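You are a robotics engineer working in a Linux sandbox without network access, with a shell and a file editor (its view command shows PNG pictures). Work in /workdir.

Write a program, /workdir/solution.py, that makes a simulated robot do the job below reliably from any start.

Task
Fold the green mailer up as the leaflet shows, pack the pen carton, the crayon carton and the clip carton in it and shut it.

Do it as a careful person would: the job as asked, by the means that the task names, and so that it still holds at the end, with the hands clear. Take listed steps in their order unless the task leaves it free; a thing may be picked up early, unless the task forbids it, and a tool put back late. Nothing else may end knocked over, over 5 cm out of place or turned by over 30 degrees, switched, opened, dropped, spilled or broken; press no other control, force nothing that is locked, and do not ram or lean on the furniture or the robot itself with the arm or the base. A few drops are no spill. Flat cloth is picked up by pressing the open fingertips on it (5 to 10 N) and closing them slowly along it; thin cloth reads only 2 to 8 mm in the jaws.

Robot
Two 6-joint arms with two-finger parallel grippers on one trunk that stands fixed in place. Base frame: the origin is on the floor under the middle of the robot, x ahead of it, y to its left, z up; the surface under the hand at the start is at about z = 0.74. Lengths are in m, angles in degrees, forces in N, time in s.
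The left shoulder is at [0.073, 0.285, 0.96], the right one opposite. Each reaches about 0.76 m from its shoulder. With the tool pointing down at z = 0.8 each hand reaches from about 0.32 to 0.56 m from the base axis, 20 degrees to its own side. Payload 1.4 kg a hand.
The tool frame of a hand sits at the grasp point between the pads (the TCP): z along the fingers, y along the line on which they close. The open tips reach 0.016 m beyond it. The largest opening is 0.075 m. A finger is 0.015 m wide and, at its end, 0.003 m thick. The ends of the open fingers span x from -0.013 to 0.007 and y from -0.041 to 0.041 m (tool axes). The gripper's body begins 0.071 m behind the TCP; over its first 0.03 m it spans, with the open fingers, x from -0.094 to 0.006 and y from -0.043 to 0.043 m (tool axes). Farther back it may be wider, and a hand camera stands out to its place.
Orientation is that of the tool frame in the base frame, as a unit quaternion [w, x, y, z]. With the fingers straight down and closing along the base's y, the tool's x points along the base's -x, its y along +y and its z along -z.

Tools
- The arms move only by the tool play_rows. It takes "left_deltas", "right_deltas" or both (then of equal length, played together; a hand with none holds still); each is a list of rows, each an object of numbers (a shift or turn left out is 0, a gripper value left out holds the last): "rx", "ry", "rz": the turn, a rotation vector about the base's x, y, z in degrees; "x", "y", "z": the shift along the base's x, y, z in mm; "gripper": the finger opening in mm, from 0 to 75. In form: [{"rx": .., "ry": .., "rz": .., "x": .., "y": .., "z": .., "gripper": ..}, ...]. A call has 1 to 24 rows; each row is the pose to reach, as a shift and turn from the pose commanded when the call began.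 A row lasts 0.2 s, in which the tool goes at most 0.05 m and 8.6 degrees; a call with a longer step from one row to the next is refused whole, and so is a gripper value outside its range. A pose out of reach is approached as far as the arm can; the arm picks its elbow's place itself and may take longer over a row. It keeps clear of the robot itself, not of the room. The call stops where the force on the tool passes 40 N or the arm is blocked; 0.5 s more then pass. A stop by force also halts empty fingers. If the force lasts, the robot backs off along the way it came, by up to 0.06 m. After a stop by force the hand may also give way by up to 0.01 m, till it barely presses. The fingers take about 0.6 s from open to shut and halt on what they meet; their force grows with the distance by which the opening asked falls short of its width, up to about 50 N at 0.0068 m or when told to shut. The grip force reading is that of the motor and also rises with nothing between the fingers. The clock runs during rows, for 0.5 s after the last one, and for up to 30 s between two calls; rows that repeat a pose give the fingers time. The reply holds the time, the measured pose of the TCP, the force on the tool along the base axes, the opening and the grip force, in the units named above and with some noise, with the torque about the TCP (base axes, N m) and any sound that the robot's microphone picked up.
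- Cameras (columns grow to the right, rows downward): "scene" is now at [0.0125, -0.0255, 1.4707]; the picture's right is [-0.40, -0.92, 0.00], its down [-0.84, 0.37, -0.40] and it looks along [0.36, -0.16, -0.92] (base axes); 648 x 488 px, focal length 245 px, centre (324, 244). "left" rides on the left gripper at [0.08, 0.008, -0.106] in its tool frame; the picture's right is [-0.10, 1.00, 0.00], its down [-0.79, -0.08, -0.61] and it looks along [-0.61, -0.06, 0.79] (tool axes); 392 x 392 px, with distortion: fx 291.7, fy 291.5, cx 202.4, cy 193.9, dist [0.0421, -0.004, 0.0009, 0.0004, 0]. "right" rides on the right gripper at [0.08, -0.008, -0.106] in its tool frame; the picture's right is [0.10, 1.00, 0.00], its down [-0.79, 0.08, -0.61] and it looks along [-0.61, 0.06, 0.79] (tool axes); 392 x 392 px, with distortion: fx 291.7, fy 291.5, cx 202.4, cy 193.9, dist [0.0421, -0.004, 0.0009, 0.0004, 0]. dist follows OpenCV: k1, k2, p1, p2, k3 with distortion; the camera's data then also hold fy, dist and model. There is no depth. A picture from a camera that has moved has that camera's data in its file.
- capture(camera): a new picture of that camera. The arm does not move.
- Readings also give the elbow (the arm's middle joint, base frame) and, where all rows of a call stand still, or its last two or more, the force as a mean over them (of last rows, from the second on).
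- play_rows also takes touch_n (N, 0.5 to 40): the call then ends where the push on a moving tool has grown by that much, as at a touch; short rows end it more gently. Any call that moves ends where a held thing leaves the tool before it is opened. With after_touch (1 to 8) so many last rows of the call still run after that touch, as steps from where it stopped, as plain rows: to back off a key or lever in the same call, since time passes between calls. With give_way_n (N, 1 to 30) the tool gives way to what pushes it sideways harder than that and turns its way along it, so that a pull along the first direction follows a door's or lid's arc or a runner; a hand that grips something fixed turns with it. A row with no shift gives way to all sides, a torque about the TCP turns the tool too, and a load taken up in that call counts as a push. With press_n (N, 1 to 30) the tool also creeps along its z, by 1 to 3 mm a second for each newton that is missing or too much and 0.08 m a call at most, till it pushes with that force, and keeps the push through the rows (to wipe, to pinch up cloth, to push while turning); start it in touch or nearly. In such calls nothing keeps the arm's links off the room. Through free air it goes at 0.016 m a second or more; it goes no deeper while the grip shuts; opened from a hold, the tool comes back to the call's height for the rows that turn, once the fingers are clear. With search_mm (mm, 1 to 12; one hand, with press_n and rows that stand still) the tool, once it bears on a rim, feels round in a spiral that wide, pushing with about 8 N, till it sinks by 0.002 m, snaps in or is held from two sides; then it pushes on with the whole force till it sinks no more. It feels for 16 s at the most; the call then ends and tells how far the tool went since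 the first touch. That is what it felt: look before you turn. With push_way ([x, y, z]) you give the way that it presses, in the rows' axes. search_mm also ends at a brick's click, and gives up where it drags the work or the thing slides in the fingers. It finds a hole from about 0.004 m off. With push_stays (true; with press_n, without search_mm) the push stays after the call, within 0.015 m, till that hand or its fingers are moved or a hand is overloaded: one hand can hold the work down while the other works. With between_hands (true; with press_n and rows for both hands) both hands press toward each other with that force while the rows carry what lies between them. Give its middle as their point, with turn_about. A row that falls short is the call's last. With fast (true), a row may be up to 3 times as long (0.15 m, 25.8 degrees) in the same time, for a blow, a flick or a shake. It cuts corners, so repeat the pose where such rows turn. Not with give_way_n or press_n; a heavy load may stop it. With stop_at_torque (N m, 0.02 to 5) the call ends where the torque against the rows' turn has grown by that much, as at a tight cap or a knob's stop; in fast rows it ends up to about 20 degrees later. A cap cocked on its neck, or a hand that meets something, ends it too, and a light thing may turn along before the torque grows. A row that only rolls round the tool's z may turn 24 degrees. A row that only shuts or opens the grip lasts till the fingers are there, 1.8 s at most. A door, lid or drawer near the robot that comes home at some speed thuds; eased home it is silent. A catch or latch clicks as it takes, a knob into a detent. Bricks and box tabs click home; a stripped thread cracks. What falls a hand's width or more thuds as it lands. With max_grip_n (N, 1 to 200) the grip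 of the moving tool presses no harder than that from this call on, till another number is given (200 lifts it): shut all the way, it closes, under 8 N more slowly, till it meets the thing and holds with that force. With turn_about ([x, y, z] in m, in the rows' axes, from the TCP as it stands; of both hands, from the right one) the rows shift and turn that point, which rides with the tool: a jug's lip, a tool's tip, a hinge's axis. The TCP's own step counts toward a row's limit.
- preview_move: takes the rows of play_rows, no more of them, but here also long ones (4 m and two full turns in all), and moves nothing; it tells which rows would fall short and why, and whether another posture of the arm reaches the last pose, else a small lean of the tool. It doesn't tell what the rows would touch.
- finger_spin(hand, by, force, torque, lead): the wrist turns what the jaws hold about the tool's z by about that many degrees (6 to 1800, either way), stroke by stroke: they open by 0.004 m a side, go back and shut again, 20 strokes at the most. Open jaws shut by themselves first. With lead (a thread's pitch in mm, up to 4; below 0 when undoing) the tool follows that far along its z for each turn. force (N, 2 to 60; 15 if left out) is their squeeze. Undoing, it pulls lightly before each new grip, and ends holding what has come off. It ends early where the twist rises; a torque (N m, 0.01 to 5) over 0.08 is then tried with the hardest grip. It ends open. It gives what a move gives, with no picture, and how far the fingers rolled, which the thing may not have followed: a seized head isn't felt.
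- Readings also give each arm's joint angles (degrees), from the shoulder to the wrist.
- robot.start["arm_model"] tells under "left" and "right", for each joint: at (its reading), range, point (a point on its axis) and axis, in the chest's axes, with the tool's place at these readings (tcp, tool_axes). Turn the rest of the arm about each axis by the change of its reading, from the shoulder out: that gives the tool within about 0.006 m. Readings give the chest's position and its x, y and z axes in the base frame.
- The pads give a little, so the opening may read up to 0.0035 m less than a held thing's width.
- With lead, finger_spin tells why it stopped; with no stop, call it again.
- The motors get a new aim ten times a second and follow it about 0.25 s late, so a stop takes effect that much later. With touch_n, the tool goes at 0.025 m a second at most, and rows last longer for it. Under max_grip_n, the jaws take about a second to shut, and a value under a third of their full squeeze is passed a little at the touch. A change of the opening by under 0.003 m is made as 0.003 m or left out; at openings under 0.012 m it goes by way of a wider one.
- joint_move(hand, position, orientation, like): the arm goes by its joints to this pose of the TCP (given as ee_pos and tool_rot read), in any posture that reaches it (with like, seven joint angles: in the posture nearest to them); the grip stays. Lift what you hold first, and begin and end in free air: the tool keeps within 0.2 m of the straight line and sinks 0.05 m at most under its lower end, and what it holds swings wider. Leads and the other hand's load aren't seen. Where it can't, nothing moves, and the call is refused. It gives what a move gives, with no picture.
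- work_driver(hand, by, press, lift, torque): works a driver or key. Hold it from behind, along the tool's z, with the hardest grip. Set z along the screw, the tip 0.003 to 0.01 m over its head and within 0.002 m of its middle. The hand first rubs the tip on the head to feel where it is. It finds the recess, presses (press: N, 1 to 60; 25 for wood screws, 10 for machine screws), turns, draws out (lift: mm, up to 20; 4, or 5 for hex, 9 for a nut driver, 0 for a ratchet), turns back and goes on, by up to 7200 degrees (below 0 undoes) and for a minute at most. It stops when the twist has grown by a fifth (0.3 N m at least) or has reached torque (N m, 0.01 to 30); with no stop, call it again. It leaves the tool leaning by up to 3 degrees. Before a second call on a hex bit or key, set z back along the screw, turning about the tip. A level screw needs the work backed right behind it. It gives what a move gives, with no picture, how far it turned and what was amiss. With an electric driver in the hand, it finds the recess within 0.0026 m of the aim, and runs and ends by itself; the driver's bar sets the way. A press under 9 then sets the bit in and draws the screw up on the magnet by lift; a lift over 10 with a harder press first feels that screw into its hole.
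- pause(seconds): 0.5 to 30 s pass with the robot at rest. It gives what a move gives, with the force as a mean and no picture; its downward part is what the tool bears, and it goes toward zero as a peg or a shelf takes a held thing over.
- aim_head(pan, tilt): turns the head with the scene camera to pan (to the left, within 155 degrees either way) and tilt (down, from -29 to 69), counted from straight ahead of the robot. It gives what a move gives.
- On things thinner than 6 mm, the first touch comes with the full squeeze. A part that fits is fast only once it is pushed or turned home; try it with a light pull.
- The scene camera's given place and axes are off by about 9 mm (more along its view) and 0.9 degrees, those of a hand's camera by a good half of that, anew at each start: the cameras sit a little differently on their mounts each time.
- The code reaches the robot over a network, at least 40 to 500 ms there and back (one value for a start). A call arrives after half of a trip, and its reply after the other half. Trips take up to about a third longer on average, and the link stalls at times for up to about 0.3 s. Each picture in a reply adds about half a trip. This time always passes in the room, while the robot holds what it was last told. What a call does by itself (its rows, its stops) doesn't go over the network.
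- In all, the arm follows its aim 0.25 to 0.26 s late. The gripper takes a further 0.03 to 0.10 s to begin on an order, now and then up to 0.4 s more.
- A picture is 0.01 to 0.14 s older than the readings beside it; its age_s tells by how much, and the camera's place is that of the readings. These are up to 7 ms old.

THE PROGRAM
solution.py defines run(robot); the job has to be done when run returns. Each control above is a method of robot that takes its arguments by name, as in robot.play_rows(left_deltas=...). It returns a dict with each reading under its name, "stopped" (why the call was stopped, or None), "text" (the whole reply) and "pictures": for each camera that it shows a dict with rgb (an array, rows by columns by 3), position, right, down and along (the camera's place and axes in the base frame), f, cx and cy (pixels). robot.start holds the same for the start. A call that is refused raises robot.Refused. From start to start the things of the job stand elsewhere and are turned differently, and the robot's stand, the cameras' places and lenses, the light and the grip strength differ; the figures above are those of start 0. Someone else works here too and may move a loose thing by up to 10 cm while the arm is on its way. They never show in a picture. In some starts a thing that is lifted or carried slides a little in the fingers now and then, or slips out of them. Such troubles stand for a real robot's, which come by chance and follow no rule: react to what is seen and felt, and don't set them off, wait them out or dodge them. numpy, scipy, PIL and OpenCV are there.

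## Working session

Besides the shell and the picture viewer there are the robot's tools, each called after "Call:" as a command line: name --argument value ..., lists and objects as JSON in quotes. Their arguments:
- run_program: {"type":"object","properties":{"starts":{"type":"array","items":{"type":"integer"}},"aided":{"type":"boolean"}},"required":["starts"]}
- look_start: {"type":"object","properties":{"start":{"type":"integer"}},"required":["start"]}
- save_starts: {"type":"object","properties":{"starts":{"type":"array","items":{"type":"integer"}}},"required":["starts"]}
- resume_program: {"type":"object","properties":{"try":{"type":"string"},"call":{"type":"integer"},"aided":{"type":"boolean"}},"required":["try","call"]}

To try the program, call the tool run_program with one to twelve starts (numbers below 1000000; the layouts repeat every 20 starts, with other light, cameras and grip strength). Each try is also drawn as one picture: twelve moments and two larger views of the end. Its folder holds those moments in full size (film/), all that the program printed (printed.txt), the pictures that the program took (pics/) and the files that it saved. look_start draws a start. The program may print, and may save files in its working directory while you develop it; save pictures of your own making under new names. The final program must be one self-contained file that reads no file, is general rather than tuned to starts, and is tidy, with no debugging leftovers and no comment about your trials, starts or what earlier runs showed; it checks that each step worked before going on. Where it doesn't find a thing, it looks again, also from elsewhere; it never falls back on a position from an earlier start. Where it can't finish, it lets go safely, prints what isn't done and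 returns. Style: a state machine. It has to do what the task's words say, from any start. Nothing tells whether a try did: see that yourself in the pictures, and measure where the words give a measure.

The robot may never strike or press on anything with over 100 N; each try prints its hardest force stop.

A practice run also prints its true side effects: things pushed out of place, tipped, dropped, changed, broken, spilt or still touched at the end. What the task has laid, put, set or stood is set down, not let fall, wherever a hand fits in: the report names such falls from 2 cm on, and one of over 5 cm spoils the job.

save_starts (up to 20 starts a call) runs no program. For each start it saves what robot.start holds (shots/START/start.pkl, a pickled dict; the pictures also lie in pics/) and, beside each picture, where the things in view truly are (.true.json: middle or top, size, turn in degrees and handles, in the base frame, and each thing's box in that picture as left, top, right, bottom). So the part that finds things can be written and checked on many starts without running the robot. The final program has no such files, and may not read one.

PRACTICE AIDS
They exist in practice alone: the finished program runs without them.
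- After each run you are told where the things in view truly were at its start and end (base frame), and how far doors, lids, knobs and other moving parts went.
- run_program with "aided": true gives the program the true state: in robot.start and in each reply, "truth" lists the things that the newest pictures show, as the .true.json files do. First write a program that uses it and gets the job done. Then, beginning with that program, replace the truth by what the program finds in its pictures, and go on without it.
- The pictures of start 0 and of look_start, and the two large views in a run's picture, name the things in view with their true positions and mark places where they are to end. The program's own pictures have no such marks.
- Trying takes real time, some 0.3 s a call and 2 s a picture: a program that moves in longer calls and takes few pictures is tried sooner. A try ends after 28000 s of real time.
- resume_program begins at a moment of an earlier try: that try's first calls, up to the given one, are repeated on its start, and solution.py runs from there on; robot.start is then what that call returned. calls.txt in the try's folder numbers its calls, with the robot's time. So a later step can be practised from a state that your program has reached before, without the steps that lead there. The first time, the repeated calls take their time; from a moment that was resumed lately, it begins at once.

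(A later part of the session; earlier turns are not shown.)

```bash
cd /workdir && ls . src dev && wc -l src/*.py
```

```text
.:
dev
pics
runs
shots
solution.py
src
start0
v

dev:
base.py
c1.py
c2.py
c3.py
c4.py
calib0.pkl
calib0.py
chk.py
e1.py
e2.py
e3.py
e4.py
e5.py
e6.py
e7.py
e8.py
fitko.py
g1.py
geo.py
harness.py
k0.py
k1.py
k10.py
k11.py
k12.py
k13.py
k14.py
k15.py
k2.py
k3.py
k4.py
k5.py
k6.py
k7.py
k8.py
k9.py
kin.py
ko.npy
lib0.py
lib1.py
lib2.py
mk.py
mk2.py
model.py
o.sh
old_front.py
old_sides.py
rect.py
sheet.py
show.py
src_v1
src_v2
src_v3
stages.py
t.py
tab.py
top.py
top2.py
true_poses.npy
viz.py
w1.py
w2.py
w3.py
w3_latch.py
w4.py
w5.py
w6.py
w7.py
w8.py
w9.py
x1.py
x2.py
x3.py
x4.py
x5.py
y1.py
y2.py
y3.py
y4.py
y5.py
z1.py
z10.py
z11.py
z12.py
z13.py
z14.py
z15.py
z16.py
z17.py
z2.py
z3.py
z4.py
z5.py
z6.py
z7.py
z8.py
z9.py

src:
a_geo.py
b_model.py
c_sight.py
d_hands.py
e_steps.py
f_walls.py
g_sides.py
i_lid.py
  144 src/a_geo.py
  140 src/b_model.py
  270 src/c_sight.py
  233 src/d_hands.py
  181 src/e_steps.py
  103 src/f_walls.py
  128 src/g_sides.py
   72 src/i_lid.py
 1271 total
```

```bash
cd /workdir && cat src/a_geo.py src/b_model.py src/d_hands.py
```

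```text
"""Fold the green mailer, pack the three cartons in it and shut it.

Lengths are in mm and angles in degrees, except joint angles (rad). Work is
planned in the mailer's frame: u from the front wall toward the lid, v to the
left, z up from the table.
"""
import re

import cv2
import numpy as np
from scipy.ndimage import map_coordinates
from scipy.spatial.transform import Rotation

TABLE_Z = 740.0
HANDS = ('left', 'right')
SIDE = {'left': 1, 'right': -1}
OTHER = {'left': 'right', 'right': 'left'}
AHEAD = {'front': -1, 'back': 1}
UP = np.array([0.0, 0.0, 1.0])


class Trouble(Exception):
    """A step cannot go on as planned."""


class Slipped(Trouble):
    """A move ended in this row because what lay between the fingers gave way."""

    def __init__(self, row):
        super().__init__('what was held has left the fingers')
        self.row = row


# ------------------------------------------------------------------ geometry

def vec(*values):
    return np.array(values, float)


def unit(v):
    return v / (np.linalg.norm(v, axis=-1, keepdims=True) + 1e-12)


def spin(rotvec):
    """Rotation matrix of a rotation vector in rad."""
    return cv2.Rodrigues(np.array(rotvec, float))[0]


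def turn(*rotvec):
    """Rotation matrix of a rotation vector in degrees."""
    return spin(np.radians(rotvec))


def rotvec(R):
    return Rotation.from_matrix(R).as_rotvec()


def aim(yaw=0.0, ahead=0.0, left=0.0):
    """Tool axes with the fingers down, yawed, then tipped toward +u and +v."""
    return turn(left, -ahead, 0) @ turn(0, 0, yaw) @ np.diag([-1.0, 1.0, -1.0])


def twist_about(axes, points):
    """Twists (shift, turn) of unit turns about these axes through these points."""
    return np.hstack([np.cross(points, axes), axes])


def twist_along(axes):
    return np.hstack([axes, np.zeros_like(axes)])


# ------------------------------------------------------------ arm kinematics

JOINT_AT = vec([0, 0, 0], [20, 0, 0], [20, 0, 264], [-40, 0, 509], [-40, 0, 583], [-40, 0, 618.3])
TCP_AT = vec(4, 0, 749.4)
JOINT_ZERO = np.radians([0, 0, 0, 0, 90, 0])
JOINT_MIN = np.radians([-148, -88, 2, -88, 2, -118])
JOINT_MAX = np.radians([173, 118, 175, 88, 178, 118])
JOINT_STIFFNESS = vec(80, 80, 80, 10, 10, 10) * 1000        # N mm / rad
JOINT_DRAG = np.radians([0.2, 0.62, 0.4, 0.27, 0.36, 0.25])  # lag due to friction
TIP = vec(0, 0, 16)


def forward(hand, q):
    """TCP, tool axes, and a point and the direction of each joint's axis."""
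    s = -SIDE[hand]
    local = vec([0, 0, s], [0, 1, 0], [0, 1, 0], [0, 1, 0], [s, 0, 0], [0, 0, s])
    R, t = np.eye(3), vec(60, -300 * s, 960)
    points, axes = [], []
    for at, axis, angle in zip(JOINT_AT, local, q - JOINT_ZERO):
        points.append(R @ at + t)
        axes.append(R @ axis)
        R = R @ spin(axis * angle)
        t = points[-1] - R @ at
    return R @ TCP_AT + t, R, np.array(points), np.array(axes)


def inverse(hand, p, R, q, point=(0, 0, 0), shift=0.0, margin=0.0):
    """Joint angles near q that bring this point of the tool to p with the tool's axes R.

    Where a joint's range ends, the place comes first. Also gives the misses in mm
    and degrees. `shift` is what the true joint angles exceed the read ones by.
    """
    low, high = JOINT_MIN + margin, JOINT_MAX - margin
    q = np.clip(q, low, high)
    for lever in (200, 25):
        for _ in range(30):
            p_now, R_now, points, axes = forward(hand, q + shift)
            p_now = p_now + R_now @ point
            miss = np.r_[p - p_now, lever * rotvec(R @ R_now.T)]
            J = np.vstack([np.cross(axes, p_now - points).T, lever * axes.T])
            pull = J.T @ miss
            J[:, ((q <= low) & (pull < 0)) | ((q >= high) & (pull > 0))] = 0
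            step = np.linalg.solve(J.T @ J + 100 * np.eye(6), J.T @ miss)
            if np.abs(step).max() < 2e-5:
                break
            q = np.clip(q + step * min(1, 0.4 / np.abs(step).max()), low, high)
        if np.linalg.norm(miss) < 0.5:
            break
    return q, np.linalg.norm(miss[:3]), np.degrees(np.linalg.norm(miss[3:]) / lever)


def levers(hand, q, point):
    """How this point of the tool moves with each joint."""
    p, R, points, axes = forward(hand, q)
    return np.cross(axes, p + R @ point - points)


def compliance(hand, q, point):
    """How far this point of the tool gives per newton."""
    J = levers(hand, q, point)
    return J.T @ (J / JOINT_STIFFNESS[:, None])


def read_pose(reply, hand):
    w, x, y, z = reply[hand + '_tool_rot']
    return 1000 * vec(*reply[hand + '_ee_pos']), Rotation.from_quat([x, y, z, w]).as_matrix()


def read_joints(reply, hand):
    q = np.radians(np.delete(reply[hand + '_joint angles'], 2))
    return inverse(hand, *read_pose(reply, hand), q)[0]


# ---------------------------------------------------------------- the mailer

BOARD = 3.0


def cut_pattern():
    """Panel name -> (parent, point on its hinge, hinge axis, outline when flat)."""
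    notch = [(-129.3 + 10 * np.sin(a), 10 * np.cos(a)) for a in np.linspace(0, np.pi, 5)]
    corner = [(285, 87), (295, 84.3), (302.3, 77), (305, 67)]
    panels = {
        'base': (None, None, None, [(-56.5, -103.4), (56.5, -103.4), (56.5, 103.4), (-56.5, 103.4)]),
        'front wall': ('base', (-56.5, 0), (0, 1),
                       [(-56.5, -100), (-56.5, 100), (-129.3, 100)] + notch + [(-129.3, -100)]),
        'back wall': ('base', (56.5, 0), (0, -1), [(56.5, -100), (129.5, -100), (129.5, 100), (56.5, 100)]),
        'lid': ('back wall', (129.5, 0), (0, -1), [(129.5, -92), (239.3, -92), (239.3, 92), (129.5, 92)]),
        'tuck flap': ('lid', (239.3, 0), (0, -1),
                      [(239.3, -87)] + [(u, -v) for u, v in corner] + corner[::-1] + [(239.3, 87)]),
    }
    ear = [(59.5, 100), (126.7, 100), (126.7, 126.5), (111.3, 150.8), (62.5, 150.8), (59.5, 147)]
    flaps = {
        'front ear': ('front wall', 100, [(-u, v) for u, v in ear]),
        'back ear': ('back wall', 100, ear),
        'outer wall': ('base', 103.4, [(-57.3, 103.4), (57.3, 103.4), (57.3, 176.4), (-57.3, 176.4)]),
        'wall top': ('{} outer wall', 176.4, [(-53, 176.4), (53, 176.4), (53, 183.1), (-53, 183.1)]),
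        'inner wall': ('{} wall top', 183.1, [(-53, 183.1), (53, 183.1), (49.7, 252), (-49.7, 252)]),
        'lid wing': ('lid', 92, [(132, 92), (233, 92), (210, 154.5), (178.5, 154.5), (158, 138), (143, 120), (135, 104)]),
    }
    for side, s in SIDE.items():
        for name, (parent, hinge, outline) in flaps.items():
            panels[f'{side} {name}'] = (parent.format(side), (0, s * hinge), (s, 0),
                                        [(u, s * v) for u, v in outline])
    return panels


PANELS = cut_pattern()
NAMES = list(PANELS)
HINGES = NAMES[1:]


def fold_frames(angles):
    """Panel name -> (R, t) from flat coordinates to the mailer's frame."""
    frames = {'base': (np.eye(3), np.zeros(3))}
    for name in HINGES:
        parent, point, axis, _ = PANELS[name]
        R, c = turn(*vec(*axis, 0) * angles.get(name, 0)), vec(*point, BOARD / 2)
        Rp, tp = frames[parent]
        frames[name] = (Rp @ R, Rp @ (c - R @ c) + tp)
    return frames


def ride(panel, angles, point, axes):
    """Where a pose fixed to a flat panel is at these hinge angles."""
    R, t = fold_frames(angles)[panel]
    return R @ vec(*point) + t, R @ axes


def panel_map():
    """Index of the panel at each half millimetre of the flat blank, or -1."""
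    image = np.full((1400, 1400), -1, np.int16)
    for i, name in enumerate(NAMES):
        cv2.fillPoly(image, [np.int32((np.array(PANELS[name][3]) * 2 + 700) * 16)], i, shift=4)
    return image


PANEL_MAP = panel_map()


def panel_at(points):
    cell = np.clip(np.round(points[..., :2] * 2 + 700), 0, 1399).astype(int)
    return PANEL_MAP[cell[..., 1], cell[..., 0]]


def outline_samples():
    """Points along all panel edges: panel index, place, outward direction."""
    rows = []
    for i, name in enumerate(NAMES):
        corners = np.array(PANELS[name][3], float)
        for a, b in zip(corners, np.roll(corners, -1, 0)):
            length = np.linalg.norm(b - a)
            along = (b - a) / length
            out = vec(along[1], -along[0])
            if panel_at((a + b) / 2 + out) == i:
                out = -out
            for s in np.arange(4, length - 3, 4) if length > 11 else []:
                p = a + along * s
                if not (abs(p[1]) > 250 and 16 < abs(p[0]) < 44):      # the tabs
                    rows.append([i, *p, BOARD / 2, *out, 0])
    rows = np.array(rows)
    return rows[:, 0].astype(int), rows[:, 1:4], rows[:, 4:7]


def carriers():
    """For each panel, which hinges move it."""
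    table = np.zeros((len(NAMES), len(HINGES)))
    for i, name in enumerate(NAMES):
        while name != 'base':
            table[i, HINGES.index(name)] = 1
            name = PANELS[name][0]
    return table


EDGE_PANEL, EDGE_POINT, EDGE_OUT = outline_samples()
CARRIERS = carriers()


class Shape:
    """The mailer at one pose (x, y, yaw in rad) and set of hinge angles."""

    def __init__(self, pose, angles):
        self.origin, self.axes = vec(pose[0], pose[1], TABLE_Z), spin(UP * pose[2])
        frames = fold_frames(angles)
        self.R = np.array([self.axes @ frames[n][0] for n in NAMES])
        self.t = np.array([self.axes @ frames[n][1] + self.origin for n in NAMES])

    def edges(self):
        """Edge points, their outward directions and their panels' normals."""
        R = self.R[EDGE_PANEL]
        return (np.einsum('nij,nj->ni', R, EDGE_POINT) + self.t[EDGE_PANEL],
                np.einsum('nij,nj->ni', R, EDGE_OUT), R[:, :, 2])

    def twists(self):
        """Twists of the three pose values and of the hinges (per degree)."""
        axes = np.array([R @ vec(*PANELS[n][2], 0) for n, R in zip(HINGES, self.R[1:])])
        points = np.array([R @ vec(*PANELS[n][1], BOARD / 2) + t
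                           for n, R, t in zip(HINGES, self.R[1:], self.t[1:])])
        pose = np.vstack([twist_along(np.eye(3)[:2]), twist_about(UP[None], self.origin[None])])
        return pose, np.radians(twist_about(axes, points))

    def hit(self, eye, rays):
        """Index of the first panel that each ray meets (or -1), and how far along."""
        first, reach = np.full(len(rays), -1), np.full(len(rays), np.inf)
        for i, (R, t) in enumerate(zip(self.R, self.t)):
            o, d = R.T @ (eye - t), rays @ R
            for face in (0, BOARD):
                k = (face - o[2]) / np.where(np.abs(d[:, 2]) < 1e-9, 1e-9, d[:, 2])
                met = (k > 0) & (k < reach) & (panel_at(o + k[:, None] * d) == i)
                first[met], reach[met] = i, k[met]
        return first, reach


# -------------------------------------------------------------------- moving

class Goal:
    """Where a fingertip is to be (mailer frame), and the force it is to exert.

    finger: 0 for the point between the tips, +1 or -1 for the pad of the finger
    on that side of the tool's y.
    """

    def __init__(self, tip, axes, grip, finger=0, force=(0, 0, 0)):
        self.tip, self.axes, self.grip = vec(*tip), axes, grip
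        self.finger, self.force = finger, vec(*force)


class Arm:
    """What one arm was last told: q without, and cmd with the give of its joints."""

    def __init__(self, hand, reply):
        self.hand, self.grip = hand, 1000 * reply[hand + '_gripper_width']
        self.restart(reply)

    def restart(self, reply):
        self.q = read_joints(reply, self.hand)
        self.cmd = read_pose(reply, self.hand)
        self.force, self.drag, self.pressing = np.zeros(3), np.zeros(6), None

    def order(self, q, push):
        """Joint command that reaches q against friction and the joint torques push."""
        self.drag = np.clip(self.drag + (q - self.q) / np.radians(0.25), -1, 1)
        self.q = q
        return np.clip(q + self.drag * JOINT_DRAG + push / JOINT_STIFFNESS, JOINT_MIN, JOINT_MAX)


class Hands:
    """Both arms, moved in the mailer's frame with the calibration applied."""
    ROW_S = 0.2
    MAX_GIVE = 27.0

    def __init__(self, robot, sight):
        self.robot, self.sight, self.reply = robot, sight, robot.start
        self.arms = {hand: Arm(hand, robot.start) for hand in HANDS}
        self.sounds, self.carrying = [], False

    def joints(self):
        return {hand: read_joints(self.reply, hand) for hand in HANDS}

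    def frame(self):
        return vec(*self.sight.pose[:2], TABLE_Z), spin(UP * self.sight.pose[2])

    def tool(self, hand, planned=False):
        """The TCP and the tool's axes in the mailer's frame."""
        q = self.arms[hand].q if planned else read_joints(self.reply, hand)
        p, R = forward(hand, q + self.sight.offsets(hand))[:2]
        origin, axes = self.frame()
        return axes.T @ (p - origin), axes.T @ R

    def tip(self, hand, finger=0):
        p, R = self.tool(hand)
        return p + R @ (TIP + vec(0, finger * self.opening(hand) / 2, 0))

    def opening(self, hand):
        return 1000 * self.reply[hand + '_gripper_width']

    def solve(self, hand, tip, R, point, q):
        origin, axes = self.frame()
        q, miss, slant = inverse(hand, origin + axes @ tip, axes @ R, q, point, self.sight.offsets(hand), np.radians(2))
        if miss > 3 or slant > 20:
            raise Trouble(f'the {hand} hand cannot reach {np.round(tip)}: {np.degrees(q).round()}')
        return q

    def posture(self, hand, goal):
        point = TIP + vec(0, goal.finger * goal.grip / 2, 0)
        seed = np.radians([20, 35, 85, 60, 90, 0])
        return self.solve(hand, goal.tip, goal.axes, point, seed)

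    def torques(self, hand, q, point, force):
        """Joint torques of a force at this point of the tool, limited by the arm's give."""
        force, sinking = self.frame()[1] @ force, compliance(hand, q, point)[2]
        excess = max(0, -sinking @ force - self.MAX_GIVE)
        return levers(hand, q, point) @ (force + UP * excess / sinking[2])

    @staticmethod
    def fractions(count, last):
        """Shares of a leg at which its rows lie; the last leg ends gently."""
        shares = list(np.arange(1, count + 1) / count)
        return shares[:-1] + [1 - 0.4 / count, 1 - 0.1 / count, 1] if last and count > 1 else shares

    def move(self, speed=120, rate=30, options=None, **paths):
        """Straight legs through the goals; both hands' legs run in step."""
        paths = {h: [g] if isinstance(g, Goal) else g for h, g in paths.items()}
        legs = len(next(iter(paths.values())))
        saved = {h: dict(vars(self.arms[h])) for h in paths}
        rows = {h: [] for h in paths}
        try:
            for k in range(legs):
                starts, count = {}, 1
                for hand, goals in paths.items():
                    goal, arm = goals[k], self.arms[hand]
                    p, R = self.tool(hand, planned=True)
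                    tip = p + R @ (TIP + vec(0, goal.finger * arm.grip / 2, 0))
                    swing = rotvec(goal.axes @ R.T)
                    starts[hand] = tip, R, swing, arm.grip, arm.force
                    count = max(count, np.linalg.norm(goal.tip - tip) / speed / self.ROW_S,
                                np.degrees(np.linalg.norm(swing)) / rate / self.ROW_S,
                                np.linalg.norm(goal.force - arm.force) / 6)
                for t in self.fractions(int(np.ceil(count - 0.05)), k == legs - 1):
                    for hand, goals in paths.items():
                        goal, arm = goals[k], self.arms[hand]
                        tip, R, swing, grip, force = starts[hand]
                        arm.grip, arm.force = grip + t * (goal.grip - grip), force + t * (goal.force - force)
                        point = TIP + vec(0, goal.finger * arm.grip / 2, 0)
                        q = self.solve(hand, tip + t * (goal.tip - tip), spin(swing * t) @ R, point, arm.q)
                        rows[hand].append((arm.order(q, self.torques(hand, q, point, arm.force)), arm.grip))
        except Trouble:
            for hand in paths:
                vars(self.arms[hand]).update(saved[hand])
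            raise
        self.play(rows, options)

    def press(self, hand, force, grips=()):
        """From a light touch, build up this force at the fingertips and keep it, then go through the grips."""
        arm, force = self.arms[hand], self.frame()[1] @ force
        give = compliance(hand, arm.q, TIP) @ force
        way = arm.pressing = unit(give)
        calls = [[{'gripper': float(grip)} for grip in grips]] if len(grips) else \
            [[{}] * 16] * (1 + int(np.linalg.norm(give) > 105))
        for rows in calls:
            self.send(press_n=float(way @ force), push_way=way.tolist(), push_stays=True, **{hand + '_deltas': rows})
        arm.grip = grips[-1] if len(grips) else arm.grip

    def ease(self, hand):
        """Take the press back, the way it was built up, till the fingertips come free."""
        arm, level = self.arms[hand], self.tip(hand)[2]
        for _ in range(14):
            step = np.clip(3 * (self.reply[hand + '_ft_force'][2] - 3), 10, 45)
            self.reply = self.robot.play_rows(**{hand + '_deltas': [dict(zip('xyz', (-step * arm.pressing).tolist()))]})
            if self.tip(hand)[2] > level + 7:
                break
        arm.restart(self.reply)

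    def resync(self, hand):
        """In free air, bring the robot's command and our record of it together again."""
        reply = self.reply
        self.reply = self.robot.joint_move(hand=hand, position=reply[hand + '_ee_pos'],
                                           orientation=reply[hand + '_tool_rot'], like=reply[hand + '_joint angles'])
        self.arms[hand].restart(reply)

    def swing(self, **paths):
        """Through free air to the goals, by the shortest way of the joints."""
        paths = {h: [g] if isinstance(g, Goal) else g for h, g in paths.items()}
        targets = {h: [self.posture(h, goal) for goal in goals] for h, goals in paths.items()}
        legs = len(next(iter(paths.values())))
        rows = {h: [] for h in paths}
        for k in range(legs):
            starts, count = {h: self.arms[h].q for h in paths}, 1
            for hand in paths:
                poses = [forward(hand, q)[:2] for q in np.linspace(starts[hand], targets[hand][k], 7)]
                count = max(count, *(6 * self.step_size(a, b) / 0.85 for a, b in zip(poses, poses[1:])))
            for t in self.fractions(int(np.ceil(count)), k == legs - 1):
                for hand in paths:
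                    arm = self.arms[hand]
                    arm.grip, arm.force = paths[hand][k].grip, np.zeros(3)
                    q = starts[hand] + t * (targets[hand][k] - starts[hand])
                    rows[hand].append((arm.order(q, 0), arm.grip))
        self.play(rows)

    @staticmethod
    def step_size(a, b):
        """A step between two poses as a share of the longest row allowed."""
        return max(np.linalg.norm(b[0] - a[0]) / 47, np.degrees(np.linalg.norm(rotvec(b[1] @ a[1].T))) / 8.2)

    def play(self, rows, options=None):
        """Play rows of (joint command, opening).

        Card that gives way between the fingers stops the call and slackens both
        arms; unless a load is carried, the rest of the rows is then played on.
        """
        poses = {h: [(*forward(h, q)[:2], grip) for q, grip in row] for h, row in rows.items()}
        for _ in range(4):
            wanted = {h: dict(vars(arm)) for h, arm in self.arms.items()}
            poses, done = self.subdivide(poses), 0
            total = len(next(iter(poses.values())))
            try:
                for chunk in np.array_split(np.arange(total), int(np.ceil(total / 24))):
                    self.send(**{h + '_deltas': self.deltas(h, [poses[h][i] for i in chunk]) for h in poses},
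                              **(options or {}))
                    done += len(chunk)
                return
            except Slipped as stop:
                if self.carrying:
                    raise
                done = min(done + stop.row - 1, total - 1)
                poses = {h: row[done:] for h, row in poses.items()}
                for hand, arm in self.arms.items():
                    if wanted[hand]['pressing'] is None:
                        poses.setdefault(hand, [(*wanted[hand]['cmd'], arm.grip)] * (total - done))
                        vars(arm).update(wanted[hand], cmd=arm.cmd)
        raise Trouble('the card keeps slipping in the fingers')

    def subdivide(self, poses):
        """The same path, in steps that one row may take."""
        steps, last = {h: [] for h in poses}, {h: self.arms[h].cmd for h in poses}
        for row in zip(*poses.values()):
            ends = dict(zip(poses, row))
            parts = max(1, int(np.ceil(max(self.step_size(last[h], ends[h]) for h in poses))))
            for h, (p_end, R_end, grip) in ends.items():
                p, R = last[h][:2]
                steps[h] += [(p + t * (p_end - p), spin(rotvec(R_end @ R.T) * t) @ R, grip)
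                             for t in np.arange(1, parts + 1) / parts]
            last = ends
        return steps

    def deltas(self, hand, poses):
        """Rows for these poses, counted from the pose last commanded."""
        (p0, R0), self.arms[hand].cmd = self.arms[hand].cmd, poses[-1][:2]
        return [dict(zip(('x', 'y', 'z', 'rx', 'ry', 'rz', 'gripper'),
                         np.r_[p - p0, np.degrees(rotvec(R @ R0.T)), np.clip(grip, 0, 75)].tolist()))
                for p, R, grip in poses]

    def send(self, **call):
        self.reply = self.robot.play_rows(**call)
        self.sounds += [str(v) for k, v in self.reply.items() if 'sound' in k or 'heard' in k]
        short = [value for key, value in self.reply.items() if 'out of reach' in key]
        if self.reply['stopped'] or short:
            for arm in self.arms.values():
                arm.restart(self.reply)
            why = self.reply['stopped'] or short[0]
            if 'left the tool' in why:
                rows = re.findall(r'stopped in row (\d+)', ' '.join(self.reply))
                raise Slipped(int(rows[0]) if rows else 1)
            raise Trouble(f'a move was broken off: {why}')
```

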